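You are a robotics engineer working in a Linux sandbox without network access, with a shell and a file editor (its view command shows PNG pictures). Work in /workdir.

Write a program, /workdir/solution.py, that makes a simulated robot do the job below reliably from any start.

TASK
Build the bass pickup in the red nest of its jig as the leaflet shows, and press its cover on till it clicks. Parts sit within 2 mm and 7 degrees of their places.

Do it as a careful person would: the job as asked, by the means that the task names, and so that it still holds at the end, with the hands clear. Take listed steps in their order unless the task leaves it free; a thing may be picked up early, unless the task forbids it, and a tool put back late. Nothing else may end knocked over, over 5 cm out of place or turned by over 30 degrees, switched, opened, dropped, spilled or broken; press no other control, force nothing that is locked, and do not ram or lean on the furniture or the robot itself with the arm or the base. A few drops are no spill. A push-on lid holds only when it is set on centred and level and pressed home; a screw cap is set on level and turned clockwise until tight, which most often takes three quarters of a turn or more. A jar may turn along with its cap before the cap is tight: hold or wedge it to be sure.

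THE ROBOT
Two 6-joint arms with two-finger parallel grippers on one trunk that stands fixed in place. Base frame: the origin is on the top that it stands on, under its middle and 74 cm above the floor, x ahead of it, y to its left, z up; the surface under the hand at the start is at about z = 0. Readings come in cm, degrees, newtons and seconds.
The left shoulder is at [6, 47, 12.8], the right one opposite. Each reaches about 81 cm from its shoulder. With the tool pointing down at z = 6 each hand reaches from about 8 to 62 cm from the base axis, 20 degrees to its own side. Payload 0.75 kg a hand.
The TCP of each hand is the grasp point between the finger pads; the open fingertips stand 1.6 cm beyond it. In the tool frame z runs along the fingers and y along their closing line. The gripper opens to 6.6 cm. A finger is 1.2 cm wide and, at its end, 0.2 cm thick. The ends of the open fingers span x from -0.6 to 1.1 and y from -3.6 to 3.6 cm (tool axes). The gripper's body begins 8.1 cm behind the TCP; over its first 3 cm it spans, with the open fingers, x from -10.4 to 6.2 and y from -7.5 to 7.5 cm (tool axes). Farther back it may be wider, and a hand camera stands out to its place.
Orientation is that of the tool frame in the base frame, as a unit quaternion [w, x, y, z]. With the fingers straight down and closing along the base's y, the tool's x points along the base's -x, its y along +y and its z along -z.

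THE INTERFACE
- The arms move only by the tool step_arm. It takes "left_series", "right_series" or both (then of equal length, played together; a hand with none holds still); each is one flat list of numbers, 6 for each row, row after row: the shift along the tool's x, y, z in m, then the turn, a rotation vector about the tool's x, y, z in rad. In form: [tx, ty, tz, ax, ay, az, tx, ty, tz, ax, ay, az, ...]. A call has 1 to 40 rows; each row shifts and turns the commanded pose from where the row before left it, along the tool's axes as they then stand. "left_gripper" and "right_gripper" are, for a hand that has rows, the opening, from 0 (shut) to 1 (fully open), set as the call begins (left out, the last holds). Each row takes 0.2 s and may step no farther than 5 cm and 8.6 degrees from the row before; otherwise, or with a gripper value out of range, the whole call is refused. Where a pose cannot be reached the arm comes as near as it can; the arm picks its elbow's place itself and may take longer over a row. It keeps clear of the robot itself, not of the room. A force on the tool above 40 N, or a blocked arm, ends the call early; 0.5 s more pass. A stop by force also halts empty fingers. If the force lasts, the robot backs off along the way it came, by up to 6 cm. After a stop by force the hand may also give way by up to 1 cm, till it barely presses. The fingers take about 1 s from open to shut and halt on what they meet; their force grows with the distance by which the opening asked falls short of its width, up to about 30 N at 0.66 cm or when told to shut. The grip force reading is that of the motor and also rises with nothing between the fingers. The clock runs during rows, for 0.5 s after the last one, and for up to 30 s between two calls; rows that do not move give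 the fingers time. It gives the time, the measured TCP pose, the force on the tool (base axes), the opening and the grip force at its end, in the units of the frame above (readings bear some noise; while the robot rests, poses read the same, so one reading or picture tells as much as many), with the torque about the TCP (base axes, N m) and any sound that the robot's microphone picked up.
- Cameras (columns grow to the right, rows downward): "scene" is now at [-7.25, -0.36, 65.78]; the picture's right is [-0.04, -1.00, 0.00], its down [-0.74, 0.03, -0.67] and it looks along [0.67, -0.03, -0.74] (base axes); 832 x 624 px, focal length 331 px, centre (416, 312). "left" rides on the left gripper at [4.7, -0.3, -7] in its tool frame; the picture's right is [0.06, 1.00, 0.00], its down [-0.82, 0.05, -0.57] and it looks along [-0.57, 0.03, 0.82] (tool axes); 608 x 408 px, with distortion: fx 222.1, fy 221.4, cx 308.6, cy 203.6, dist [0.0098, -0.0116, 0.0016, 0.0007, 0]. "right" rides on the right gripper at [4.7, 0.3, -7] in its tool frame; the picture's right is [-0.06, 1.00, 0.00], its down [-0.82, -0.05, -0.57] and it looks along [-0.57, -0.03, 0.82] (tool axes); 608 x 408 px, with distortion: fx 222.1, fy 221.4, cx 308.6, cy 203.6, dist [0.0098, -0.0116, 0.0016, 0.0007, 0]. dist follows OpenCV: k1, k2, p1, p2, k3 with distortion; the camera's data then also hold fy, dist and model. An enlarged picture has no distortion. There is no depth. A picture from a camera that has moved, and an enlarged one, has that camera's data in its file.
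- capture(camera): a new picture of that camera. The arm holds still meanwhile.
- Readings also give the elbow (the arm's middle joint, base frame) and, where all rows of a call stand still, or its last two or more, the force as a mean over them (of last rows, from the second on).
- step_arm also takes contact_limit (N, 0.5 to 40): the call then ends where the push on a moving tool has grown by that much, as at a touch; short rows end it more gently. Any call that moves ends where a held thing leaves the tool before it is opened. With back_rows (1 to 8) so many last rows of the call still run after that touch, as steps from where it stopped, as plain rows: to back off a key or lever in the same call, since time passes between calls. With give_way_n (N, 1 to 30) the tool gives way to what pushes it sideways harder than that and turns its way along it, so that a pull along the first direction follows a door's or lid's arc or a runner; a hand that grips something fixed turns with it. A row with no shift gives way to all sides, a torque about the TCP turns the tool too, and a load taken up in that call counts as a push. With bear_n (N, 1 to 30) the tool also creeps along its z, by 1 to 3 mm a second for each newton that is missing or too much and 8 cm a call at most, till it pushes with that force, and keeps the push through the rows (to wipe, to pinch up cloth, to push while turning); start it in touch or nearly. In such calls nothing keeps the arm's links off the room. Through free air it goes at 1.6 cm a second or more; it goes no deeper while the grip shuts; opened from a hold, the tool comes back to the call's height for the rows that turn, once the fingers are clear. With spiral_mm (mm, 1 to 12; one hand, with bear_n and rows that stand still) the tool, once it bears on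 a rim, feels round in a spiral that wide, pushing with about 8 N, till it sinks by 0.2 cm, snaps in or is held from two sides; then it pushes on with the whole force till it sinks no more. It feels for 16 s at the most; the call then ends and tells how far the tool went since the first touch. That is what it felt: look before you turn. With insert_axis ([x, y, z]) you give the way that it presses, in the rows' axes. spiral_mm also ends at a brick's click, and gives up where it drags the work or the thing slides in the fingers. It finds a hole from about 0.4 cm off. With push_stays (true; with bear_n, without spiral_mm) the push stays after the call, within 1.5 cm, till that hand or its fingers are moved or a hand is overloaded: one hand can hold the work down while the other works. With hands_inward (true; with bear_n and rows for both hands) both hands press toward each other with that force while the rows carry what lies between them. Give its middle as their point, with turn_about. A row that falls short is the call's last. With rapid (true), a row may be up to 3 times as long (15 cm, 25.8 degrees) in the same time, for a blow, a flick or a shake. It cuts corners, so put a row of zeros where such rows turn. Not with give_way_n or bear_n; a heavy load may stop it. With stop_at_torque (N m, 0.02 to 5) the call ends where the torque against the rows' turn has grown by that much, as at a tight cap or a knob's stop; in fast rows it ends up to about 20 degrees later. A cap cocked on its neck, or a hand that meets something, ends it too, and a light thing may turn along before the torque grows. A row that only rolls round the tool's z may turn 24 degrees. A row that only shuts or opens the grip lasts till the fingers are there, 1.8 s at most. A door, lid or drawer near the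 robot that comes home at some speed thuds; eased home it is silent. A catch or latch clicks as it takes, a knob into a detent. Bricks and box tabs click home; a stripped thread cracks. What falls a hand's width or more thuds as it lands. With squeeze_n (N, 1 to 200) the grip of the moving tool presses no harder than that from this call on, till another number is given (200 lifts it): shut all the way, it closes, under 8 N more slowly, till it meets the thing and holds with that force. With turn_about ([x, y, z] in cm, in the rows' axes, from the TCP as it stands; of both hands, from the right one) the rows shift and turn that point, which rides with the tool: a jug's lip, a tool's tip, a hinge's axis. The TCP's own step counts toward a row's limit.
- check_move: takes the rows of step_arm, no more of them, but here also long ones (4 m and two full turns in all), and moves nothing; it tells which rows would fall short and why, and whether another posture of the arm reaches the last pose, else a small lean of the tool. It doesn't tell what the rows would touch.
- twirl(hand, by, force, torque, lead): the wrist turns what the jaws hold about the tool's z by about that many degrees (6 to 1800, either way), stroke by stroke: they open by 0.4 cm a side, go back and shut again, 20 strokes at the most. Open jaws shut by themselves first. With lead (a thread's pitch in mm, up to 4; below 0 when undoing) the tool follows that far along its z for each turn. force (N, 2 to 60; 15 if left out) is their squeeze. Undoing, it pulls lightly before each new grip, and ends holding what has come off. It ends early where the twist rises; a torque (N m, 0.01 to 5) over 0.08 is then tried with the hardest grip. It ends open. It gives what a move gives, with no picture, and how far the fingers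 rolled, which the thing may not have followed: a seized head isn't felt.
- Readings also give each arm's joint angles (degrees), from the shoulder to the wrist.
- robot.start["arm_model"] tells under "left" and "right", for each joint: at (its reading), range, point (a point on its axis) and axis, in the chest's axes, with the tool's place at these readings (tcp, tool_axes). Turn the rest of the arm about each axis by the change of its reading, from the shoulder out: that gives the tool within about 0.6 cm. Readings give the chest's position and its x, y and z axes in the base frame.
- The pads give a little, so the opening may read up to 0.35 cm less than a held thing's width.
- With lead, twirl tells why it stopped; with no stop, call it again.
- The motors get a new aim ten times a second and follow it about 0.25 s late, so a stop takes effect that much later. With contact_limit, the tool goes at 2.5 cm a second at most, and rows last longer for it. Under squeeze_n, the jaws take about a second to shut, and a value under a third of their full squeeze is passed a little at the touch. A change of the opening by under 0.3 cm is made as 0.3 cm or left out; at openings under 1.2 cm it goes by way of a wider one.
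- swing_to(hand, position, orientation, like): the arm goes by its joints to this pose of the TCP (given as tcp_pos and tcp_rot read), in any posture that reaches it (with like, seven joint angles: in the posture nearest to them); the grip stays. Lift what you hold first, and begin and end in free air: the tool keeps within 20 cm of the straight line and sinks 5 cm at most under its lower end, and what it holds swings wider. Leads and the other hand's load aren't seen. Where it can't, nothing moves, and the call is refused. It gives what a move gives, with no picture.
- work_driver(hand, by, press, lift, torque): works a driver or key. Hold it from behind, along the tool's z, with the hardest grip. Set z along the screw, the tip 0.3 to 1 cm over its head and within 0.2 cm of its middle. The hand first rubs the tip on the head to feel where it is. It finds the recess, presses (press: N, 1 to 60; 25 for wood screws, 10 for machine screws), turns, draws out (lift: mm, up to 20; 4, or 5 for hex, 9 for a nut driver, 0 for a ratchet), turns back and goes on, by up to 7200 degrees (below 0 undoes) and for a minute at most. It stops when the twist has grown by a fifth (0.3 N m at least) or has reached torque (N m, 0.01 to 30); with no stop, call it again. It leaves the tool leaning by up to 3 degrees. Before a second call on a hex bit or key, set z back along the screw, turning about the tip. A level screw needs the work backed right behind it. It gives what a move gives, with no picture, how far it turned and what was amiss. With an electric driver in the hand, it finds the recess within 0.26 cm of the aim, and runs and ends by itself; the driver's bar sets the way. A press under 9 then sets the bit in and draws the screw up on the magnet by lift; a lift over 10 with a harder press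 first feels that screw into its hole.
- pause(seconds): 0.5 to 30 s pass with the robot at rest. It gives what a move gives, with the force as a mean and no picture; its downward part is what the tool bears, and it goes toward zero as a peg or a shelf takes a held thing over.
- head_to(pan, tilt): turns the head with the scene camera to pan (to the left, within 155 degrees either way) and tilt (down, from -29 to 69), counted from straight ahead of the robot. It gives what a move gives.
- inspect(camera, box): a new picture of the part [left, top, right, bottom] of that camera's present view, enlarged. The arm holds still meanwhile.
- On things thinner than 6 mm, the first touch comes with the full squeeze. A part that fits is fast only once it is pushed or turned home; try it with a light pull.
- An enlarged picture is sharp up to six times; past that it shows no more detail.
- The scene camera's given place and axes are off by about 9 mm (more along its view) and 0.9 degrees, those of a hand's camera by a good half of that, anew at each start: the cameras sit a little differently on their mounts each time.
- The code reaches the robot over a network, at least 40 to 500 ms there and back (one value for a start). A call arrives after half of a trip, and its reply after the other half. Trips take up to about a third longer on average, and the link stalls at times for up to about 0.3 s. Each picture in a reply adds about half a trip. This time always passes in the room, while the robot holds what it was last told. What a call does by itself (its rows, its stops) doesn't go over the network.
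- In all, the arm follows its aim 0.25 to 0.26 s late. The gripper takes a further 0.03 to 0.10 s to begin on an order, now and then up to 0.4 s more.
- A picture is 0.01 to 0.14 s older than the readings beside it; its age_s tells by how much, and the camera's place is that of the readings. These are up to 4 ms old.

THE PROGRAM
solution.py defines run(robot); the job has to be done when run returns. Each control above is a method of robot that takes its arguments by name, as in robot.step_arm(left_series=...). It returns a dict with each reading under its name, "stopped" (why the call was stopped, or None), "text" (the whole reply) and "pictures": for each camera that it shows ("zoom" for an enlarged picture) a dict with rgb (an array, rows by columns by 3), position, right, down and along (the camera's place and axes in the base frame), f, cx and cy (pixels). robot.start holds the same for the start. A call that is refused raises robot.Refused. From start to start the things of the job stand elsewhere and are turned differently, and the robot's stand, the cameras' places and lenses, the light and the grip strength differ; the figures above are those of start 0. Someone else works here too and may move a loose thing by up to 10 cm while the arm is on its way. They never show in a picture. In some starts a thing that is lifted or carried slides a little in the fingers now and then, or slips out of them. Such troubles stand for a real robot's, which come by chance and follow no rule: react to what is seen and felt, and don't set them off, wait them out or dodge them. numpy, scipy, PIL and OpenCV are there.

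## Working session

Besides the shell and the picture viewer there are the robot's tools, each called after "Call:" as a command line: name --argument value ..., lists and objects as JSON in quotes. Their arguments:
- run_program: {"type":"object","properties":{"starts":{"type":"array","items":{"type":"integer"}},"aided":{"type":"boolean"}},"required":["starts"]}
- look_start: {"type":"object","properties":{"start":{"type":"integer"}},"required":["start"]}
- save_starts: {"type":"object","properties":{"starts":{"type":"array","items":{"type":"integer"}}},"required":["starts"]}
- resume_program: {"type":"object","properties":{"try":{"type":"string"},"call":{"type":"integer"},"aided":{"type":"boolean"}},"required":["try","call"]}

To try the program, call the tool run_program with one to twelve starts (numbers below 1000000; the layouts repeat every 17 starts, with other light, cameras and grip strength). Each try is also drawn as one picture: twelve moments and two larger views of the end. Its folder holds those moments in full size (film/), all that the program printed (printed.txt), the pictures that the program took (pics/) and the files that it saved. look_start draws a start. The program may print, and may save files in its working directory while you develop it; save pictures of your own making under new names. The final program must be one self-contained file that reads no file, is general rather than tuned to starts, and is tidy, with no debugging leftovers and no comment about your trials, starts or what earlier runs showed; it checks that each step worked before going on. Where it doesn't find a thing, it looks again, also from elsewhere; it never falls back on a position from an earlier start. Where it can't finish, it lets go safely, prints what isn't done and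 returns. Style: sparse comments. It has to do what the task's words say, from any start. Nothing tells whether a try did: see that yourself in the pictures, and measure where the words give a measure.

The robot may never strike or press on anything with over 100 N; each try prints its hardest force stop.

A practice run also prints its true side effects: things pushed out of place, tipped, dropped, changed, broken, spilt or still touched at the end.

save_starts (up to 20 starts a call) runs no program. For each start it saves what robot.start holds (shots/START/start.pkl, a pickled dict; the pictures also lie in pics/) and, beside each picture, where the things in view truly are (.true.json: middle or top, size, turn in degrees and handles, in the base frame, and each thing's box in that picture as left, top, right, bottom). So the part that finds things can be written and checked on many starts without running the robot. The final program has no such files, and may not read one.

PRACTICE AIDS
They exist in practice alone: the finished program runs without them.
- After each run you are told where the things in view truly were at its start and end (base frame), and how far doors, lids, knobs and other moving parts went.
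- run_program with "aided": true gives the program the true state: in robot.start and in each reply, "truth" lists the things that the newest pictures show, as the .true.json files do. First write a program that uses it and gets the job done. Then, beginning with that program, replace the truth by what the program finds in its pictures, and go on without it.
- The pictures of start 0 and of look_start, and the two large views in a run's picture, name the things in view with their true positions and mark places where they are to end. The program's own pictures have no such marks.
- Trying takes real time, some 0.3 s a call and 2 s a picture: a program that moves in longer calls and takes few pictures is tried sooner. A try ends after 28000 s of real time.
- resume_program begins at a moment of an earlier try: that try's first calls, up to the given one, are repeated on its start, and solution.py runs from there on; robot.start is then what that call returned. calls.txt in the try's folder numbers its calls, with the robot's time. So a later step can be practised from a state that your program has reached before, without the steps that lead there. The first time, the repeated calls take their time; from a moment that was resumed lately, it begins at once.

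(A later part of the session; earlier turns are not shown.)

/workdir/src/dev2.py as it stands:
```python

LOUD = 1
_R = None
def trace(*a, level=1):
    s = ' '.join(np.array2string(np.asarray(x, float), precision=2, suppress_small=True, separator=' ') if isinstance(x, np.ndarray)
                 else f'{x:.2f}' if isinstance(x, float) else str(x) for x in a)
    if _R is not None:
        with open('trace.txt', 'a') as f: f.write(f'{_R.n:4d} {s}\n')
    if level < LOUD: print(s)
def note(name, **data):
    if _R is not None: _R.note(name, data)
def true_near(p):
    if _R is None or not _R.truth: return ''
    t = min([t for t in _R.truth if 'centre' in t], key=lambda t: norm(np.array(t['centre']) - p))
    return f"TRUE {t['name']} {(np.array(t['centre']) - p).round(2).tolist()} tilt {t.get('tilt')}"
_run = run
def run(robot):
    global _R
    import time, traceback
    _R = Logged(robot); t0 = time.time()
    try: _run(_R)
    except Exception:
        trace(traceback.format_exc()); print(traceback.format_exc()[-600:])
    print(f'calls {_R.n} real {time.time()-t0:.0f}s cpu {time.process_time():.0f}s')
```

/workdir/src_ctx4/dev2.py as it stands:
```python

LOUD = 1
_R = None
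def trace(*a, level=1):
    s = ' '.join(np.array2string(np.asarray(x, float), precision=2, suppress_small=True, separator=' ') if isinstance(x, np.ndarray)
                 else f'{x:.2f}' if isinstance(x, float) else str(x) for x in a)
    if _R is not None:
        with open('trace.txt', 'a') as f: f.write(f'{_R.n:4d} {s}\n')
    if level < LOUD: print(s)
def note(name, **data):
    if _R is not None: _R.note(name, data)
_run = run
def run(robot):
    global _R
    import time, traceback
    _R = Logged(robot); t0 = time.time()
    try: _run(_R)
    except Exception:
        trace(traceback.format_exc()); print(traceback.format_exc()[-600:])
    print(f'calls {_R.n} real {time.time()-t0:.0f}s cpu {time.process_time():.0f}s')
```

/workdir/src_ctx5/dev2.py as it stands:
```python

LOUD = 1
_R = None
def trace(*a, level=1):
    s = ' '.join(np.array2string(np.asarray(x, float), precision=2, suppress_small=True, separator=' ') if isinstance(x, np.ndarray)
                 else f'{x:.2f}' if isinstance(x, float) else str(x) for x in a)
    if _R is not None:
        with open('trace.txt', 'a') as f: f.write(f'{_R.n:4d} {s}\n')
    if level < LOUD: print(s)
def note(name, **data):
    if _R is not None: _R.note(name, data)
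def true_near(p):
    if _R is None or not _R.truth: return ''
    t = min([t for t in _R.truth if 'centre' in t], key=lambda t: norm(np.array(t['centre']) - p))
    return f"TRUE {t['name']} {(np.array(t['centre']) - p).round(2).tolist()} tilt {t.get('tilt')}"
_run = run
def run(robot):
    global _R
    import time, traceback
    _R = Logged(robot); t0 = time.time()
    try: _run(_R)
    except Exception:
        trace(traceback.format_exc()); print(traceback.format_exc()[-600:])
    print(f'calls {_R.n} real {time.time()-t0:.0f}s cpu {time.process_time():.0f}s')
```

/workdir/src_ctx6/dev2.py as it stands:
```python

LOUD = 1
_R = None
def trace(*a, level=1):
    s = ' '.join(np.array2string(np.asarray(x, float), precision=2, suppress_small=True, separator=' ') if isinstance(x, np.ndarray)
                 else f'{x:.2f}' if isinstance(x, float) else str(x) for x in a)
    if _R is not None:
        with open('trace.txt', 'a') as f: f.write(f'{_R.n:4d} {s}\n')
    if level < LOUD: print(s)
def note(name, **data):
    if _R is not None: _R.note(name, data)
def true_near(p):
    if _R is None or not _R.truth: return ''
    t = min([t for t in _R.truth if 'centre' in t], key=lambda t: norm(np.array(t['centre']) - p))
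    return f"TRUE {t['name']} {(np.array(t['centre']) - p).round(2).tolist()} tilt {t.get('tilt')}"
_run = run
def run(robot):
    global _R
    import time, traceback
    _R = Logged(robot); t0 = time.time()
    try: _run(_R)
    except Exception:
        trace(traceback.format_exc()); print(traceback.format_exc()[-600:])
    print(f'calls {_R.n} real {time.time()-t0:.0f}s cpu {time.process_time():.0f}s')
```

```bash
cd /workdir; ls; wc -l src/*; cat build.py
```

```text
ba.py
build.py
c_models_old.py
c_models_param.py
cal.pkl
d1.py
d10.py
d11.py
d12.py
d13.py
d14.py
d15.py
d16.py
d2.py
d3.py
d4.py
d5.py
d6.py
d7.py
d8.py
d9.py
dp.py
e_1.py
e_2.py
e_3.py
ed.py
fing.pkl
fl.py
geo.py
jigfit.pkl
kin.py
ld.py
names.py
par.pkl
pics
pl.py
q1.py
q2.py
q3.py
q4.py
q5.py
q6.py
q7.py
q8.py
rp.py
runs
shots
solution.py
src
src_ctx4
src_ctx5
src_ctx6
src_old
st.py
start0
sv.py
t1.py
t10.py
t2.py
t3.py
t4.py
t5.py
t6.py
t7.py
t8.py
t9.py
tl.py
tl.txt
v
vf.py
   109 src/a_geom.py
   125 src/b_shape.py
   128 src/c_models.py
   230 src/d_vision.py
    21 src/dev.py
    24 src/dev2.py
    10 src/e1.py
    42 src/e2.py
    35 src/e3.py
    42 src/e4.py
    14 src/e5.py
    12 src/e6.py
    30 src/e7.py
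    57 src/e_kin.py
    26 src/exp_base.py
   251 src/f_arm.py
    83 src/g_rig.py
   265 src/h_survey.py
   182 src/i_plan.py
   382 src/j_bench.py
   300 src/k_job.py
  2368 total
import glob,sys,re
final=len(sys.argv)>1 and sys.argv[1]=='final'
src=''.join(open(f).read() for f in sorted(glob.glob('/workdir/src/[a-z]_*.py')))
if final:
    src=''.join(l for l in src.splitlines(True) if not l.rstrip().endswith('#DEV'))
    src=re.sub(r'\n{4,}','\n\n\n',src).rstrip()+'\n'
else:
    src+=open('/workdir/src/dev.py').read()+open('/workdir/src/dev2.py').read()
    for f in sys.argv[1:]: src+=open(f).read()
open('/workdir/solution.py','w').write(src)
compile(src,'solution.py','exec'); print(len(src.splitlines()),'lines')
```

```bash
cd /workdir; cat src/a_geom.py src/b_shape.py src/c_models.py
```

```text
"""Builds the bass pickup in the red nest of its jig. Lengths are in cm, angles in radians."""
import contextlib
import copy
import functools
import itertools

import cv2
import numpy as np
from scipy.spatial.transform import Rotation

DEG = np.pi / 180
UP = np.array([0.0, 0.0, 1.0])
HERE = np.eye(4)
SIDES = (-1, 1)


# ---------------------------------------------------------------- rigid poses

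def rot(v):
    return cv2.Rodrigues(np.asarray(v, float))[0]


def rotvec(R):
    return Rotation.from_matrix(R[:3, :3]).as_rotvec()


def about_y(a):
    return np.array([[np.cos(a), 0, np.sin(a)], [0, 1, 0], [-np.sin(a), 0, np.cos(a)]])


def about_z(a):
    return np.array([[np.cos(a), -np.sin(a), 0], [np.sin(a), np.cos(a), 0], [0, 0, 1]])


def pose(p=(0, 0, 0), R=None):
    T = np.eye(4)
    T[:3, 3] = p
    if R is not None:
        T[:3, :3] = R
    return T


def flat(x, y, z=0.0, yaw=0.0):
    return pose((x, y, z), about_z(yaw))


def inv(T):
    return pose(-T[:3, :3].T @ T[:3, 3], T[:3, :3].T)


def carry(T, P):
    return np.asarray(P, float) @ T[:3, :3].T + T[:3, 3]


def nudge(T, d):
    """Shifts T by d[:3] and turns it by d[3:] about its own origin, both in the outer frame's axes."""
    return pose(T[:3, 3] + d[:3], rot(d[3:]) @ T[:3, :3])


def gap(A, B):
    """The nudge that takes B to A."""
    return np.r_[A[:3, 3] - B[:3, 3], rotvec(A[:3, :3] @ B[:3, :3].T)]


def lever(arm):
    """Turns a nudge about one point into the same motion about a point that lies this far from it."""
    A = np.eye(6)
    A[:3, 3:] = np.cross(np.eye(3), arm).T
    return A


def both(R):
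    """The rotation R as it acts on a nudge."""
    return np.kron(np.eye(2), R[:3, :3])


def lifted(T, dz, way=UP):
    return pose(T[:3, 3] + way * dz / way[2], T[:3, :3])


def yaw_of(T):
    return np.arctan2(T[1, 0], T[0, 0])


def lean_of(T):
    return np.arccos(np.clip(T[2, 2], -1, 1))


def wrap(a, period=2 * np.pi):
    return (a + period / 2) % period - period / 2


def unit(v):
    return v / (np.linalg.norm(v, axis=-1, keepdims=True) + 1e-12)


def norm(v):
    return float(np.linalg.norm(v))


def ramp(x, low, high):
    return np.clip((x - low) / (high - low), 0, 1)


def spread(xy, z, tilt, yaw):
    """Covariance of a pose from its standard deviations (cm, cm, degrees, degrees)."""
    return np.diag(np.r_[np.ones(2) * xy, z, np.ones(2) * tilt * DEG, yaw * DEG] ** 2)


# ---------------------------------------------------------------- models of the things

class Outline:
    """A rectangle with round corners, which also serves for circles."""

    def __init__(self, length, width, radius=0.0, x=0.0, y=0.0):
        self.half = np.array([length, width]) / 2 - radius
        self.radius = radius
        self.mid = np.array([x, y])

    def distance(self, xy):
        q = np.abs(xy - self.mid) - self.half
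        return np.linalg.norm(np.maximum(q, 0), axis=-1) + np.minimum(q.max(-1), 0) - self.radius

    def corners(self, count):
        a = (np.arange(4 * count) + 0.5) * np.pi / 2 / count
        n = np.c_[np.cos(a), np.sin(a)]
        return self.mid + np.sign(n) * self.half + n * self.radius, n

    def samples(self, step):
        P, N = [], []
        if self.radius > 0:
            p, n = self.corners(max(4, round(self.radius * 2.2 / step)))
            P.append(p)
            N.append(n)
        for k in (0, 1):
            if self.half[k] < 0.02:
                continue
            count = max(4, round(2 * self.half[k] / step))
            end = self.half[k] - (0.06 if self.radius == 0 else step / 2)
            for side in (-1, 1):
                p, n = np.zeros((count, 2)), np.zeros((count, 2))
                p[:, k] = np.linspace(-end, end, count)
                p[:, 1 - k] = side * (self.half[1 - k] + self.radius)
                n[:, 1 - k] = side
                P.append(p + self.mid)
                N.append(n)
        return np.vstack(P), np.vstack(N)


def circle(radius, x=0.0, y=0.0):
    return Outline(2 * radius, 2 * radius, radius, x, y)


class Shape:
    """Sampled edges of a thing and its height map, which tells what it hides. Its origin is under its middle."""
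    CELL = 0.025

    def __init__(self, name, length, width, height, step=0.2):
        self.name, self.step = name, step
        self.size = np.array([length, width, height])
        self.P, self.along, self.wall, self.facing = (np.zeros((0, 3)) for _ in range(4))
        self.weight = np.zeros(0)
        self.solids = []
        self.corner = -self.size[:2] / 2 - 0.1
        axes = [np.arange(c, -c, self.CELL) + self.CELL / 2 for c in self.corner]
        self.grid = np.stack(np.meshgrid(*axes, indexing="ij"), -1)
        self.top = np.full(self.grid.shape[:2], -99.0)

    def add(self, P, along, weight, wall=0.0, facing=0.0):
        self.P = np.vstack([self.P, P])
        self.along = np.vstack([self.along, np.broadcast_to(along, P.shape)])
        self.wall = np.vstack([self.wall, np.broadcast_to(wall, P.shape)])
        self.facing = np.vstack([self.facing, np.broadcast_to(facing, P.shape)])
        self.weight = np.r_[self.weight, np.full(len(P), weight)]

    def edge(self, outline, z, weight=1.0, wall=0.0, keep=None):
        """A level edge; wall is the height of the face that rises from it, or below zero hangs from it."""
        p, n = outline.samples(self.step)
        if keep is not None:
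            p, n = p[keep(p)], n[keep(p)]
        if weight > 0:
            self.add(np.c_[p, np.full(len(p), z)], np.c_[-n[:, 1], n[:, 0], np.zeros(len(p))], weight, UP * wall)

    def uprights(self, outline, z0, z1, weight=1.0):
        """Sharp upright edges, or the lines where round walls turn out of view."""
        p, n = outline.corners(9 if outline.radius > 0 else 1)
        for z in np.linspace(z0 + 0.08, z1 - 0.08, max(2, round((z1 - z0) / self.step))):
            self.add(np.c_[p, np.full(len(p), z)], UP, weight, facing=np.c_[n, np.zeros(len(p))] * (outline.radius > 0))

    def fill(self, outline, z, margin=-0.025):
        self.top[outline.distance(self.grid) < margin] = z

    def block(self, outline, z0, z1, rim=1.0, foot=1.0):
        self.solids.append((outline, z1))
        self.fill(outline, z1)
        self.edge(outline, z1, rim, (z0 - z1) * (foot > 0))
        self.edge(outline, z0, foot, z1 - z0)

    def pocket(self, outline, z0, z1, rim=1.0, foot=1.0):
        self.fill(outline, z0, 0.025)
        self.edge(outline, z1, rim)
        self.edge(outline, z0, foot, z1 - z0)

    def distance(self, P):
        """How far points (in this thing's frame) are from its bulk; below zero inside it."""
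        return np.min([np.maximum(outline.distance(P[..., :2]), np.abs(P[..., 2] - top / 2) - top / 2)
                       for outline, top in self.solids], 0)

    def hull(self, step=1.0):
        """Points round the foot and the top of each of its solids."""
        rings = [np.vstack([outline.samples(step)[0], outline.corners(1)[0]]) for outline, _ in self.solids]
        return [np.vstack([np.c_[ring, np.full(len(ring), z)] for z in (0, top)])
                for ring, (_, top) in zip(rings, self.solids)]

    def height_at(self, P):
        cell = np.clip(((P[..., :2] - self.corner) / self.CELL).astype(int), 0, np.array(self.top.shape) - 1)
        return self.top[cell[..., 0], cell[..., 1]]

    def hides(self, P, eye):
        """Which points (in this thing's frame) it hides from the eye."""
        ray = eye - P
        ray[np.abs(ray) < 1e-9] = 1e-9
        low = (np.r_[self.corner, 0] - P) / ray
        high = (np.r_[-self.corner, self.size[2]] - P) / ray
        enter = np.maximum(np.minimum(low, high).max(1), 0)
        leave = np.minimum(np.maximum(low, high).min(1), 1)
        hidden = np.zeros(len(P), bool)
        i = np.flatnonzero(leave > enter)
        t = enter[i, None] + (leave - enter)[i, None] * np.linspace(0.015, 1, 28) ** 1.4
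        Q = P[i, None] + ray[i, None] * t[..., None]
        hidden[i] = (self.height_at(Q) > Q[..., 2] + 0.01).any(1)
        return hidden


PLATE_TOP, NEST_FLOOR, NEST_TOP = 0.76, 1.38, 1.71
FLANGE, GROOVE_FLOOR, BASE_TOP, PIN_TOP = 0.24, 0.25, 0.55, 1.9
BAR_HEIGHT, COIL_HEIGHT, POLE_HEIGHT, COVER_HEIGHT = 0.9, 1.2, 2.1, 2.3
POLE_RADIUS, ROW, SIDE_GROOVE = 0.475, 1.2, 1.99
HOLES = (-2.85, -0.95, 0.95, 2.85)


def jig_shape():
    s = Shape("jig", 14.93, 9.1, NEST_TOP, 0.25)
    s.block(Outline(14.93, 9.1, 0.77), 0, PLATE_TOP, foot=0)
    outer, inner, floor = Outline(10.21, 5.99), Outline(9.66, 5.45), Outline(8, 5.4)
    s.fill(outer, NEST_TOP)
    s.fill(inner, NEST_FLOOR, 0.025)
    s.fill(Outline(4.42, 7), PLATE_TOP, 0.025)
    s.fill(floor, NEST_FLOOR)
    for outline, low, high, keep in ((outer, PLATE_TOP, NEST_TOP, lambda p: np.abs(p[:, 0]) > 2.35),
                                     (inner, NEST_FLOOR, NEST_TOP, lambda p: np.abs(p[:, 0]) > 2.35),
                                     (floor, PLATE_TOP, NEST_FLOOR, lambda p: np.abs(p[:, 0]) < 2.0)):
        s.edge(outline, high, keep=keep)
        s.edge(outline, low, 0.6, high - low, keep)
    s.uprights(outer, PLATE_TOP, NEST_TOP)
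    s.solids.append((floor, NEST_FLOOR))
    for x in SIDES:
        s.solids.append((Outline(2.9, 6.0, 0, 3.66 * x), NEST_TOP))
        for y in SIDES:
            s.edge(circle(0.36, 6.415 * x, 3.607 * y), PLATE_TOP + 0.03, 0.4)
            s.add(np.array([[2.21 * x, v * y, NEST_TOP] for v in (2.8, 2.86, 2.92)]), [0, 1, 0], 1.0)
    return s


def rack_shape():
    s = Shape("rack", 15.95, 8.45, 1.4, 0.25)
    s.block(Outline(15.94, 8.44, 0.5), 0, 1.4, rim=0.6, foot=0)
    for x in (-6, -2, 2, 6):
        for y in SIDES:
            s.edge(circle(0.515, x, 2.25 * y), 1.4)
    return s


def rest_shape():
    s = Shape("rest", 6.8, 4.3, 1.0)
    s.block(Outline(5.2, 1.2), 0, 0.2, foot=0)
    for x in SIDES:
        s.block(Outline(0.8, 4.3, 0, 3.0 * x), 0, 1.0, foot=0.6)
    return s


def base_shape():
    s = Shape("base plate", 9.5, 5.28, PIN_TOP)
    s.block(Outline(9.48, 5.26, 1.0), 0, FLANGE, foot=0)
    s.block(Outline(9.0, 4.77, 0.82), FLANGE, BASE_TOP, rim=0.7, foot=0.4)
    s.pocket(Outline(6.69, 1.28), GROOVE_FLOOR, BASE_TOP, foot=0.5)
    for y in SIDES:
        s.pocket(Outline(6.09, 0.575, 0, 0, SIDE_GROOVE * y), GROOVE_FLOOR, BASE_TOP, foot=0.5)
        for x in SIDES:
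            pin = circle(0.16, 3.9 * x, ROW * y)
            s.fill(pin, 1.85)
            s.solids.append((pin, PIN_TOP))
            s.uprights(pin, BASE_TOP + 0.2, 1.65, 0.6)
    return s


def bar_shape(name, length, width, height):
    s = Shape(name, length, width, height, 0.12)
    s.block(Outline(length, width), 0, height, foot=0.6)
    s.uprights(Outline(length, width), 0, height, 0.6)
    return s


def coil_shape():
    s = Shape("coil", 8.8, 2.3, COIL_HEIGHT)
    s.block(Outline(8.79, 2.3, 1.15), 0, COIL_HEIGHT, foot=0.4)
    for x in HOLES:
        s.pocket(circle(0.51, x), 0, COIL_HEIGHT, foot=0)
    for x in SIDES:
        s.pocket(circle(0.195, 3.9 * x), 0, COIL_HEIGHT, rim=0.7, foot=0)
    return s


def pole_shape():
    s = Shape("pole piece", 0.95, 0.95, POLE_HEIGHT, 0.07)
    s.solids.append((circle(POLE_RADIUS), POLE_HEIGHT))
    s.fill(circle(POLE_RADIUS), POLE_HEIGHT - 0.1)
    s.fill(circle(0.39), POLE_HEIGHT)
    s.edge(circle(0.39), POLE_HEIGHT)
    s.edge(circle(POLE_RADIUS), POLE_HEIGHT - 0.115)
    s.edge(circle(POLE_RADIUS), 0.115, 0.6, 1.9)
    s.uprights(circle(POLE_RADIUS), 0.1, POLE_HEIGHT - 0.1, 0.6)
    return s


def cover_shape():
    s = Shape("cover", 9.5, 5.3, COVER_HEIGHT)
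    s.block(Outline(9.5, 5.28, 1.05), 0, COVER_HEIGHT, foot=0.5)
    s.uprights(Outline(9.5, 5.28, 1.05), 0, COVER_HEIGHT)
    for x in HOLES:
        for y in SIDES:
            s.pocket(circle(0.542, x, ROW * y), COVER_HEIGHT - 0.14, COVER_HEIGHT, foot=0)
    return s


def finger_shape(opening):
    """Silhouette lines of the fingers in the hand's frame: origin between the tips, x to the camera, z up."""
    s = Shape("fingers", 1, 1, 0.01)
    lines = (((0.5, 0, 0), (-0.5, 0, 0), 0.12, 0.88, 12), ((0.5, 0.154, 0), (0.905, 1.042, 2), 0.03, 1, 24),
             ((-0.5, 0, 0), (-1.176, 0.185, 2), 0.05, 1, 24), ((0.5, 0, 0), (0.5, 0.154, 0), 0.35, 0.65, 3))
    for y in SIDES:
        for a, b, first, last, count in lines:
            a, b = ((np.array(p) + [0, opening / 2 - 0.008, 0]) * [1, y, 1] for p in (a, b))
            s.add(a + (b - a) * np.linspace(first, last, count)[:, None], unit(b - a), 1.0)
    return s


JIG, RACK, REST = jig_shape(), rack_shape(), rest_shape()
BASE, COIL, POLE, COVER = base_shape(), coil_shape(), pole_shape(), cover_shape()
NEST = bar_shape("nest", 10.21, 5.99, NEST_TOP)
MAGNET = bar_shape("magnet", 6.57, 1.18, BAR_HEIGHT)
SPACER = bar_shape("spacer", 5.98, 0.5, BAR_HEIGHT)



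def finger_hulls(opening, heights=(0, 2, 5.5)):
    """Corners of the two fingers at some heights above their tips, in the hand's frame."""
    corners = [[x, opening / 2 + y, z] for z in heights
               for x, y in ((0.5 + 0.2 * z, 0.154 + 0.444 * z), (0.5 + 0.2 * z, 0),
                            (-0.5 - 0.34 * z, 0.09 * z), (-0.5 - 0.34 * z, 0.154 + 0.3 * z))]
    return [np.array(corners) * [1, side, 1] for side in SIDES]
```

```bash
cd /workdir; cat src/d_vision.py src/e_kin.py src/f_arm.py
```

```text
# ---------------------------------------------------------------- fitting models to pictures

class View:
    """A picture without distortion, with the pose of its camera."""

    def __init__(self, picture, camera):
        self.rgb = picture["rgb"]
        self.f = picture["f"]
        self.centre = np.array([picture["cx"], picture["cy"]]) - 0.5
        self.size = np.array(self.rgb.shape[1::-1])
        self.camera = camera
        self.light = cv2.GaussianBlur(self.rgb.astype(np.float32) + 40, (0, 0), 0.8)
        self.free = np.ones(self.rgb.shape[:2], bool)
        self.grains = {}

    def project(self, P):
        Q = carry(inv(self.camera), P)
        return self.centre + self.f * Q[..., :2] / np.maximum(Q[..., 2:], 0.5)

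    def ray(self, uv):
        xy = (np.asarray(uv) - self.centre) / self.f
        return np.concatenate([xy, np.ones_like(xy[..., :1])], -1) @ self.camera[:3, :3].T

    def on_level(self, uv, z):
        d = self.ray(uv)
        return self.camera[:3, 3] + d * (z - self.camera[2, 3]) / d[..., 2:]

    def shows(self, uv, margin=3):
        inside = ((uv > margin) & (uv < self.size - 1 - margin)).all(-1)
        u = np.clip(uv, 0, self.size - 1).astype(int)
        return inside & self.free[u[..., 1], u[..., 0]]

    def blot(self, hulls, grow=0):
        """The pixels that convex bodies cover, each given by its corner points."""
        mask = np.zeros(self.free.shape, np.uint8)
        for P in hulls:
            corners = cv2.convexHull(np.round(self.project(P)).astype(np.int32))
            cv2.fillConvexPoly(mask, corners, 1)
            if grow:
                cv2.polylines(mask, [corners], True, 1, 2 * grow)
        return mask > 0

    def sample(self, image, uv):
        uv = uv.astype(np.float32)
        return cv2.remap(image, uv[..., 0], uv[..., 1], cv2.INTER_LINEAR, borderMode=cv2.BORDER_REPLICATE)

    def grain(self, shrink):
        """Edge directions as doubled angles, at a coarser scale."""
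        if shrink not in self.grains:
            small = cv2.resize(self.light, None, fx=1 / shrink, fy=1 / shrink, interpolation=cv2.INTER_AREA)
            free = cv2.resize(self.free.astype(np.float32), small.shape[1::-1], interpolation=cv2.INTER_AREA)
            self.grains[shrink] = edge_directions(np.log(small)) * (free > 0.99)[..., None]
        return self.grains[shrink]


def edge_directions(light):
    gx, gy = cv2.Sobel(light, -1, 1, 0) / 8, cv2.Sobel(light, -1, 0, 1) / 8
    xx, yy, xy = (gx * gx).mean(2), (gy * gy).mean(2), (gx * gy).mean(2)
    return cv2.GaussianBlur(np.dstack([xx - yy, 2 * xy]) / (xx + yy + 0.03 ** 2)[..., None], (0, 0), 0.7)


def visible(view, shape, T, others=()):
    """Indices of the shape's edge samples that the view shows, with other (shape, pose) pairs in the way."""
    eye = carry(inv(T), view.camera[:3, 3])
    sight = eye - shape.P
    level = unit(sight * [1, 1, 0])
    keep = np.abs((shape.facing * level).sum(1)) < 0.088
    across = unit(np.cross(shape.along, sight))
    width = np.abs((shape.wall * across).sum(1)) * view.f / np.linalg.norm(sight, axis=1)
    # A wall that shows as a mere sliver gives one edge: its outer side.
    faces_eye = (np.cross(shape.along, UP) * sight).sum(1) > 0
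    keep &= (width > 3) | np.where(faces_eye, shape.wall[:, 2] >= 0, shape.wall[:, 2] <= 0)
    keep &= np.abs((unit(sight) * shape.along).sum(1)) < 0.97
    i = np.flatnonzero(keep & view.shows(view.project(carry(T, shape.P))))
    i = i[~shape.hides(shape.P[i], eye)]
    for other, U in others:
        i = i[~other.hides(carry(inv(U) @ T, shape.P[i]), carry(inv(U), view.camera[:3, 3]))]
    return i


def in_sight(view, pieces, T, others):
    """Points, directions and weights of the edge samples that show of a rigid group of (shape, pose) pieces."""
    placed = [(shape, T @ U) for shape, U in pieces]
    P, along, weight = [], [], []
    for k, (shape, U) in enumerate(pieces):
        i = visible(view, shape, T @ U, [*others, *placed[:k], *placed[k + 1:]])
        P.append(carry(U, shape.P[i]))
        along.append(shape.along[i] @ U[:3, :3].T)
        weight.append(shape.weight[i])
    return np.vstack(P), np.vstack(along), np.concatenate(weight)


def edge_pixels(view, T, P, along):
    uv = view.project(carry(T, P))
    t = unit(view.project(carry(T, P + 0.01 * along)) - uv)
    return uv, np.c_[-t[:, 1], t[:, 0]]


def pixel_motion(view, T, P, n):
    """How far the points' pixels move along n for a nudge of T."""
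    P = carry(T, P)
    Q = carry(inv(view.camera), P)
    pull = np.c_[n, -(n * Q[:, :2]).sum(1) / Q[:, 2]] * (view.f / Q[:, 2:]) @ view.camera[:3, :3].T
    return np.c_[pull, np.cross(P - T[:3, 3], pull)]


def nearest_edges(view, uv, n, reach):
    """Offset along n to the best edge near each pixel, and how distinct that edge is (0 to 1)."""
    step = 0.5 if reach < 5 else 1.0
    s = np.arange(-reach - 2 * step, reach + 2.1 * step, step)
    line = uv[:, None] + s[None, :, None] * n[:, None]
    aside = np.c_[n[:, 1], -n[:, 0]][:, None]
    profile = sum(view.sample(view.light, line + k * aside) for k in (-1.5, 0, 1.5)) / 3
    g = np.sqrt(((profile[:, 2:] - profile[:, :-2]) ** 2).mean(2)) / (2 * step)
    a, b, c = g[:, :-2], g[:, 1:-1], g[:, 2:]
    s = s[2:-2]
    contrast = b / profile[:, 2:-2].mean(2)
    distinct = contrast ** 2 / (contrast ** 2 + 0.018 ** 2) * ((b >= a) & (b > c))
    k = (distinct * contrast ** 0.3 * np.exp(-(s / reach) ** 2 * 1.5)).argmax(1)
    a, b, c, distinct = (m[np.arange(len(k)), k] for m in (a, b, c, distinct))
    offset = s[k] + step * np.clip(0.5 * (a - c) / np.minimum(a - 2 * b + c, -1e-9), -0.5, 0.5)
    return offset, distinct


class Fit:
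    """A pose found in a picture. info and pull are what the picture alone tells of it (curvature and slope of its
    likelihood), score is the share of its edges that show, and surprise how far it lies from what was expected."""

    def __init__(self, T, count, score=0.0, info=np.zeros((6, 6)), pull=np.zeros(6), surprise=0.0):
        self.T, self.count, self.score, self.info, self.pull, self.surprise = T, count, score, info, pull, surprise
        self.merit = score * min(1, count / 30) - 0.004 * surprise

    def softened(self, floor):
        """info and pull, if the fit as a whole may be off by an error of this covariance."""
        soften = np.linalg.inv(np.eye(6) + self.info @ floor)
        return soften @ self.info, soften @ self.pull


def refine(view, pieces, T, prior, doubt, others=(), reaches=(4, 3, 2, 2)):
    """Fits a rigid group of pieces to the picture's edges, from T on, held by a prior pose and its covariance."""
    hold = np.linalg.inv(doubt)
    for turn, reach in enumerate(reaches):
        if turn % 2 == 0:
            P, along, weight = in_sight(view, pieces, T, others)
        if len(P) < 12:
            return Fit(T, len(P))
        uv, n = edge_pixels(view, T, P, along)
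        offset, distinct = nearest_edges(view, uv, n, reach)
        J = pixel_motion(view, T, P, n)
        # Neighbouring samples share their errors, so many tell little more than few.
        noise = (0.3 * reach) ** 2 * max(1.0, len(P) / 60)
        d, miss = np.zeros(6), gap(prior, T)
        for _ in range(4):
            w = weight * distinct / (1 + ((offset - J @ d) / (0.3 * reach)) ** 2) / noise
            info = (J * w[:, None]).T @ J
            d = np.linalg.solve(info + hold, J.T @ (w * offset) + hold @ miss)
        T = nudge(T, d)
    left, miss = offset - J @ d, gap(prior, T)
    score = (weight * distinct * np.exp(-left ** 2)).sum() / weight.sum()
    return Fit(T, len(P), score, info, J.T @ (w * left), miss @ hold @ miss)


def variants(J, n, doubt, step, most=110):
    """Nudges that cover the ways in which a thing's outline may differ from the expected one, other than by a shift."""
    root = np.linalg.cholesky(doubt)
    bent = J @ root
    bent -= n @ np.linalg.lstsq(n, bent, rcond=None)[0]
    _, size, ways = np.linalg.svd(bent / np.sqrt(len(n)), full_matrices=False)
    while True:
        strides = step / np.maximum(size, 1e-6)
        grid = np.array(list(itertools.product(*(np.arange(-int(2.5 / s), int(2.5 / s) + 1) * s for s in strides))))
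        grid = grid[np.linalg.norm(grid, axis=1) < 2.7]
        if len(grid) <= most:
            return grid @ ways @ root.T
        step *= 1.2


def locate(view, pieces, prior, doubt, others=(), tries=5):
    """Searches the range that the prior leaves open, then refines the best few matches."""
    P, along, weight = in_sight(view, pieces, prior, others)
    if len(P) < 12:
        return Fit(prior, len(P))
    P, along, weight = (a[::len(P) // 200 + 1] for a in (P, along, weight))
    uv, n = edge_pixels(view, prior, P, along)
    shifts = np.vstack([pixel_motion(view, prior, P, np.tile(axis, (len(P), 1))).mean(0) for axis in np.eye(2)])
    wander = np.sqrt(np.linalg.eigvalsh(shifts @ doubt @ shifts.T)[-1])
    shrink = int(np.clip(round(min(np.ptp(uv, axis=0).max() / 45, wander / 4)), 1, 6))
    reach = int(np.clip(2.7 * wander / shrink, 3, 70))
    grain = cv2.copyMakeBorder(view.grain(shrink), *[reach + 1] * 4, cv2.BORDER_CONSTANT, value=0)
    across, down = cv2.split(grain)
    span = np.arange(-reach, reach + 1) ** 2
    far = (span[:, None] + span[None]) / reach ** 2
    hold, found = np.linalg.inv(doubt), []
    for d in variants(pixel_motion(view, prior, P, n), n, doubt, 1.3 * shrink):
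        T = nudge(prior, d)
        moved, m = edge_pixels(view, T, P, along)
        moved += (uv - moved).mean(0)
        cells = np.clip(((moved + 0.5) / shrink).astype(int) + 1, 0, np.array(across.shape[::-1]) - len(far))
        total = np.zeros(far.shape, np.float32)
        for (u, v), (a, b), w in zip(cells.tolist(), m.tolist(), weight.tolist()):
            window = np.s_[v:v + len(far), u:u + len(far)]
            total += across[window] * (w * (a * a - b * b)) + down[window] * (w * 2 * a * b)
        total = total / weight.sum() - 0.04 * far - 0.002 * d @ hold @ d
        for _ in range(2):
            v, u = np.unravel_index(total.argmax(), total.shape)
            found.append((total[v, u], T, moved + np.array([u - reach, v - reach]) * shrink))
            total[max(v - 2, 0):v + 3, max(u - 2, 0):u + 3] = -1
    fits = []
    for _, T, goal in sorted(found, key=lambda item: -item[0])[:tries]:
        for _ in range(3):
            uv, n = edge_pixels(view, T, P, along)
            J = pixel_motion(view, T, P, n) * 5 / shrink / np.sqrt(len(P))
            miss = ((goal - uv) * n).sum(1) * 5 / shrink / np.sqrt(len(P))
            T = nudge(T, np.linalg.solve(J.T @ J + hold, J.T @ miss + hold @ gap(prior, T)))
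        wide = (2 + 2 * shrink, 2 + shrink, 3, 3, 2, 2)
        fits.append(refine(view, pieces, T, prior, doubt, others, wide))
    return max(fits, key=lambda fit: fit.merit)



def shine_through(view, shape, T, others):
    """The share of the edges that a thing at T would hide, and that show nevertheless."""
    shown, total = 0.0, 3.0
    for k, (other, U) in enumerate(others):
        i = visible(view, other, U, others[:k] + others[k + 1:])
        i = i[shape.hides(carry(inv(T) @ U, other.P[i]), carry(inv(T), view.camera[:3, 3]))]
        if len(i):
            offset, distinct = nearest_edges(view, *edge_pixels(view, U, other.P[i], other.along[i]), 2)
            shown, total = shown + other.weight[i] @ (distinct * np.exp(-offset ** 2 / 2)), total + other.weight[i].sum()
    return shown / total

# ---------------------------------------------------------------- the arms

class Chain:
    """An arm's kinematics. Joints: azimuth, upper arm from upright, elbow, forearm roll, wrist pitch, twist."""
    JOINTS = [0, 1, 3, 4, 5, 6]
    ROUNDING = np.r_[[0.004] * 3, [0.035 * DEG] * 9]

    def __init__(self, start, side):
        model = start["arm_model"][side]
        points = np.array([*model["point"], model["tcp"]]) + np.round(start["chest position"], 1)
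        self.side, self.shoulder = side, points[1]
        self.upper, self.fore, self.hand = (norm(points[a] - points[b]) for a, b in ((1, 3), (3, 5), (5, 7)))
        q = self.inverse(pose(points[7], np.transpose(model["tool_axes"])))
        self.sense = np.sign((self.forward(q, True)[1][3:].T * np.array(model["axis"])[self.JOINTS]).sum(1)) * DEG
        self.zero = q - self.sense * np.array(model["at"])[self.JOINTS]

    def reading(self, reply):
        """The joint angles that best fit all the rounded readings."""
        q = self.zero + self.sense * np.array(reply[self.side + "_joint angles"])[self.JOINTS]
        w, x, y, z = reply[self.side + "_tcp_rot"]
        T, J = self.forward(q, True)
        miss = gap(pose(reply[self.side + "_tcp_pos"], Rotation.from_quat([x, y, z, w]).as_matrix()), T)
        A, b = np.vstack([J, np.eye(6)]) / self.ROUNDING[:, None], np.r_[miss, np.zeros(6)] / self.ROUNDING
        return q + np.linalg.lstsq(A, b, rcond=None)[0]

    def forward(self, q, jacobian=False):
        turned = about_z(q[0])
        elbow = self.shoulder + self.upper * turned @ about_y(q[1])[:, 2]
        forearm = turned @ about_y(q[1] + q[2])
        wrist = elbow + self.fore * forearm[:, 2]
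        bent = forearm @ about_z(q[3]) @ about_y(q[4])
        T = pose(wrist + self.hand * bent[:, 2], bent @ about_z(q[5]))
        if not jacobian:
            return T
        axes = np.array([UP, turned[:, 1], turned[:, 1], forearm[:, 2], bent[:, 1], bent[:, 2]])
        levers = T[:3, 3] - np.array([self.shoulder, self.shoulder, elbow, wrist, wrist, wrist])
        return T, np.c_[np.cross(axes, levers), axes].T

    def inverse(self, T):
        w = T[:3, 3] - self.hand * T[:3, 2] - self.shoulder
        bend = np.arccos(np.clip((w @ w - self.upper ** 2 - self.fore ** 2) / (2 * self.upper * self.fore), -1, 1))
        fold = np.arctan2(self.fore * np.sin(bend), self.upper + self.fore * np.cos(bend))
        azimuth, lean = np.arctan2(w[1], w[0]), np.arctan2(np.hypot(w[0], w[1]), w[2]) - fold
        R = (about_z(azimuth) @ about_y(lean + bend)).T @ T[:3, :3]
        return np.array([azimuth, lean, bend, np.arctan2(R[1, 2], R[0, 2]), np.arccos(np.clip(R[2, 2], -1, 1)),
                         np.arctan2(R[2, 1], -R[2, 0])])


def rows_between(A, B):
    """Rows from A to B, rounded as the robot rounds them, and the pose at which they end."""
    rows = []
    for left in range(int(max(norm(B[:3, 3] - A[:3, 3]) / 4.8, norm(gap(B, A)[3:]) / (8.3 * DEG))) + 1, 0, -1):
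        rest = inv(A) @ B
        rows.append(np.round(np.r_[rest[:3, 3] / 100, rotvec(rest)] / left, 4))
        A = A @ pose(rows[-1][:3] * 100, rot(rows[-1][3:]))
    return rows, A

# The hand's frame has its origin between the fingertips, x toward the camera and z up the fingers.
HAND = pose((0.35, 0, 1.6), np.diag([1.0, -1, -1]))
WIDEST = 6.6
JOINT_LOW, JOINT_HIGH = np.array([[-110, -60, 22, -100, 18, -166], [110, 77, 160, 100, 120, 166]]) * DEG
SLACK = np.array([0.14, 0.55, 0.36, 0.14, 0.22, 0.18]) * DEG
STIFFNESS = np.array([43, 265, 227, 10, 37, 10]) * 100.0
JOINT_SETS = np.array(list(itertools.product((False, True), repeat=6)))[1:]


class Trouble(Exception):
    """A step went wrong; the job can go on after a fresh look."""


def camera_pose(picture):
    U, _, V = np.linalg.svd(np.c_[picture["right"], picture["down"], picture["along"]])
    return pose(picture["position"], U @ V)


def limits(xy, z, tilt, yaw):
    return np.sqrt(np.diag(spread(xy, z, tilt, yaw)))


WANDER = limits(0.05, 0.05, 0.1, 0.1)


class Arm:
    """Moves a hand to true poses. Friction gives each joint a dead band, whose middle and width are tracked."""

    def __init__(self, robot, side):
        self.robot, self.side, self.heard_click = robot, side, False
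        self.chain = Chain(robot.start, side)
        self.read(robot.start)
        self.command = self.chain.forward(self.q)
        self.lens = robot.start["pictures"][side]
        self.mount = inv(self.command @ HAND) @ camera_pose(self.lens)
        # Errors of the readings: six of the joints, six of the camera on the hand, three of the shoulder's place.
        self.errors = np.zeros(15)
        self.doubt = np.diag(np.r_[np.array([1.5, 1.2, 1.2, 4, 2.5, 4]) * DEG, limits(0.6, 0.6, 0.6, 0.6), [0.1] * 3] ** 2)
        # Per joint: lasting and passing shift of the dead band's middle, and its half width.
        self.band = np.c_[np.zeros((6, 2)), SLACK]
        self.band_doubt = np.array([np.diag([0.3 * s, 0, 0.25 * s]) ** 2 for s in SLACK])
        self.adrift = True

    def read(self, reply):
        self.reply = reply
        self.q = self.chain.reading(reply)
        self.width = reply[self.side + "_width"]
        self.heard_click |= any(word in str(reply.get("heard")) for word in ("snap", "click"))

    def holds(self):
        return self.width > 0.2 and self.reply[self.side + "_grasp_force"] > 4

    def hand(self, q=None):
        T = self.chain.forward((self.q if q is None else q) + self.errors[:6]) @ HAND
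        return pose(T[:3, 3] + self.errors[12:], T[:3, :3])

    def finger_hulls(self):
        return [carry(self.hand(), P) for P in finger_hulls(self.width)]

    def camera(self, q):
        return self.hand(q) @ nudge(HERE, self.errors[6:12]) @ self.mount

    def jacobian(self, q, point):
        T, J = self.chain.forward(q + self.errors[:6], True)
        return lever(point - T[:3, 3]) @ J

    def sensitivity(self, q, point):
        """How a pose that the camera sees at this point changes with the errors."""
        H = self.hand(q)
        return np.c_[self.jacobian(q, point), lever(point - H[:3, 3]) @ both(H), np.eye(6, 3)]

    def joints_for(self, H):
        q = self.chain.inverse(pose(H[:3, 3] - self.errors[12:], H[:3, :3]) @ inv(HAND)) - self.errors[:6]
        q[5] = wrap(q[5])
        return q

    def strain(self, H, bend):
        """A cost for a posture near the joints' limits, or with the elbow too straight for fine work."""
        q = self.joints_for(H)
        spare = np.minimum(q - JOINT_LOW, JOINT_HIGH - q) - np.array([0, 1, 3, 5, 3, 5]) * DEG
        if spare.min() < 0:
            return np.inf
        return 0.3 * np.exp(-spare / (8 * DEG)).sum() + max(0, (bend - q[2]) / (8 * DEG)) ** 2

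    def within_reach(self, H):
        """The pose, leant outward as far as is needed to reach it."""
        across = unit(np.cross(H[:3, 3] - self.chain.shoulder, UP))
        for _ in range(40):
            if self.joints_for(H)[2] > JOINT_LOW[2]:
                break
            H = nudge(H, np.r_[0, 0, 0, across * DEG])
        return H

    def aim(self, q, way):
        """The joint commands that hold q, or with way = 1 or -1 put a joint on the brink of moving that way."""
        out = self.chain.upper * np.sin(q[1]), self.chain.fore * np.sin(q[1] + q[2])
        sag = np.array([0, 0.032 * out[0] + 0.024 * out[1], 0.007 * out[1], 0, 0, 0]) * DEG
        return q - sag + self.band[:, 0] + self.band[:, 1] + way * (self.band[:, 2] + sag * [0, 0.42, 0, 0, 0, 0])

    def jitter(self):
        """How far each joint ends from its aim, as a rule."""
        return np.linalg.norm(np.linalg.solve(self.chain.forward(self.q, True)[1], np.diag(WANDER)), axis=1)

    def send(self, rows, **options):
        self.read(self.robot.step_arm(**{self.side + "_series": np.ravel(rows).tolist()}, **options))
        if self.reply["stopped"]:
            self.adrift = True
            raise Trouble(self.reply["stopped"])

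    def anchor(self):
        """Makes the robot's commanded pose the one that is kept here."""
        self.command, self.adrift = self.chain.forward(self.aim(self.q, 0)), False
        x, y, z, w = Rotation.from_matrix(self.command[:3, :3]).as_quat().tolist()
        try:
            self.read(self.robot.swing_to(hand=self.side, position=self.command[:3, 3].tolist(), orientation=[w, x, y, z],
                                          like=self.reply[self.side + "_joint angles"]))
        except self.robot.Refused:
            trace("anchor refused")  #DEV
            self.adrift = True

    def play(self, aims, **options):
        if self.adrift:
            self.anchor()
        rows = []
        for q in aims:
            more, self.command = rows_between(self.command, self.chain.forward(q))
            rows += more
        for first in range(0, len(rows), 40):
            self.send(rows[first:first + 40], **options)

    def drive(self, path, free=True, **options):
        """Runs through joint readings. A move in free air also tells where the dead bands lie."""
        aims, way, start = [], np.zeros(6), self.q
        for before, q in zip([start, *path], path):
            turn = np.where(np.abs(q - before) > 0.01 * DEG, np.sign(q - before), way)
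            if ((turn != way) & (np.abs(q - before) > 0.15 * DEG)).any():
                aims.append(self.aim(before, turn))
            aims.append(self.aim(q, way := turn))
        lead = aims[-1]
        self.play(aims + [lead] * (2 + (len(path) > 1)) + [self.aim(path[-1], 0)], **options)
        note("drive", side=self.side, start=start, goal=path[-1], way=way, lead=lead, end=self.q, band=self.band.copy(), n=len(path), free=free)  #DEV
        if np.abs(self.q - path[-1]).max() > 3.5 * DEG and len(path) > 1:
            trace("short", np.degrees(self.q - path[-1]))  #DEV
            self.adrift = True
            raise Trouble("the arm fell short")
        if free:
            self.learn(start, path[-1], way, lead)

    def learn(self, start, goal, way, lead):
        travel, jitter = min(3 * np.abs(goal - start)[:3].max(), 1), self.jitter()
        fade = np.array([1, 0.7 - 0.5 * travel, 1])
        misses = lead - self.aim(self.q, way) + self.band[:, 1] * (1 - fade[1])
        self.band *= fade
        for j in range(6):
            P = self.band_doubt[j] * np.outer(fade, fade)
            P += np.diag([(0.03 + 0.1 * travel) * SLACK[j], np.sqrt(1 - fade[1] ** 2) * jitter[j], 0.01 * SLACK[j]]) ** 2
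            if way[j]:
                h = np.array([1, 1, way[j]])
                stuck = (self.q[j] - start[j]) * way[j] < 0.2 * jitter[j]
                miss = misses[j] + way[j] * 0.6 * jitter[j] * stuck
                gain = P @ h / (h @ P @ h + (0.5 * jitter[j]) ** 2)
                self.band[j] += gain * np.clip(miss, -3 * jitter[j], 3 * jitter[j])
                P -= np.outer(gain, h @ P)
            self.band_doubt[j] = P

    def line(self, a, b, pace=2.5):
        A, B = self.chain.forward(a), self.chain.forward(b)
        count = int(max(norm(B[:3, 3] - A[:3, 3]) / pace, np.abs(b - a).max() / (2.8 * pace * DEG))) + 1
        path = []
        for t in np.arange(1, count) / count:
            T = A + t * (B - A)
            T[:3, 2] = unit(T[:3, 2])
            path.append(np.r_[self.chain.inverse(T)[:5], a[5] + t * (b[5] - a[5])])
        return path + [b]

    def route(self, goals, pace=2.5):
        path = [self.q]
        for H in goals:
            path += self.line(path[-1], self.joints_for(self.within_reach(H)), pace)
        return path[1:]

    def fingers(self, opening):
        return {} if opening is None else {self.side + "_gripper": min(opening / WIDEST, 1.0)}

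    def go(self, *goals, pace=2.5, opening=None):
        """Along straight lines through free air."""
        self.drive(self.route(goals, pace), **self.fingers(opening))

    def miss(self, T, U, tolerance):
        """How far the point U of the hand is from T, in tolerances."""
        return gap(T, self.hand() @ U) / tolerance

    def correct(self, T, U, tolerance, free=True):
        """One small move of the point U toward T, with as few joints as will do, since each adds its jitter."""
        miss = self.miss(T, U, tolerance)
        J = self.jacobian(self.q, (self.hand() @ U)[:3, 3]) / tolerance[:, None]
        options, jitter = [], 0.7 * self.jitter()
        for used in JOINT_SETS:
            step = np.zeros(6)
            step[used] = np.linalg.solve(J[:, used].T @ J[:, used] + np.eye(used.sum()) * 300, J[:, used].T @ miss)
            options.append((norm(miss - J @ step) ** 2 + norm(J * jitter * used) ** 2, step))
        self.drive([self.q + min(options, key=lambda option: option[0])[1]], free)

    def trim(self, T, tolerance, U=HERE, tries=8):
        for k in range(tries):
            if norm(self.miss(T, U, tolerance)) < 1 + 0.08 * k:
                break
            self.correct(T, U, tolerance)
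        trace("  trim", k, self.miss(T, U, tolerance) * tolerance * [10, 10, 10, 57, 57, 57], level=2)  #DEV

    def sink(self, T, U=HERE, stride=0.35, way=UP):
        """Lowers the point U to T in light steps, and tells how much height is left where it is held up."""
        stalls = 0
        for _ in range(int(((self.hand() @ U)[2, 3] - T[2, 3]) / stride * 2) + 5):
            left = (self.hand() @ U)[2, 3] - T[2, 3]
            if left < 0.05 or stalls == 2:
                break
            step = min(left + 0.06 * stalls, stride)
            self.correct(lifted(T, left - step, way), U, limits(0.035, 0.05, 0.8, 0.4), free=False)
            gone = left + T[2, 3] - (self.hand() @ U)[2, 3]
            stalls = stalls + 1 if gone < 0.25 * step else 0
            trace("  sink", step, gone, gap(self.hand() @ U, T)[:2] * 10, level=2)  #DEV
        return (self.hand() @ U)[2, 3] - T[2, 3]

    def grip(self, opening, squeeze=15):
        self.send(np.zeros((7, 6)), squeeze_n=squeeze, **self.fingers(opening))

    def push(self, force):
        """Presses straight down with about this many newtons, or up to the robot's own limit, and lets up again."""
        torque = self.jacobian(self.q, self.hand()[:3, 3])[2] * -force
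        start = self.aim(self.q, np.sign(torque) * [0, 1, 1, 0, 0, 0])
        with contextlib.suppress(Trouble):
            self.play([start + t * torque / STIFFNESS for t in (0, 0.2, 0.4, 0.6, 0.8, 1, 1, 1, 1)])
        trace(" pushed", force, self.hand()[:3, 3], np.array(self.reply[self.side + "_ft_force"]), self.heard_click, self.reply["stopped"])  #DEV
        self.play([self.aim(self.q, 0)] * 2)

    def look(self, points, margin=25, least=170):
        """An enlarged picture of these points, with the fingers masked."""
        eye = carry(inv(self.camera(self.q)), points)
        uv = eye[:, :2] / np.maximum(eye[:, 2:], 1) * self.lens["f"] + [self.lens["cx"], self.lens["cy"]]
        size = np.array(self.lens["rgb"].shape[1::-1])
        low, high = np.clip(uv.min(0) - margin, 0, size), np.clip(uv.max(0) + margin, 0, size)
        span = size * np.clip(((high - low) / size).max(), least / size[0], 1)
        low = np.clip((low + high - span) / 2, 0, size - span)
        box = np.r_[low, low + span].astype(int).tolist()
        view = View(self.robot.inspect(camera=self.side, box=box)["pictures"]["zoom"], self.camera(self.q))
        view.free = ~view.blot(self.finger_hulls(), 4)
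        note("look", side=self.side, q=self.q, camera=view.camera, hand=self.hand(), width=self.width)  #DEV
        return view
```

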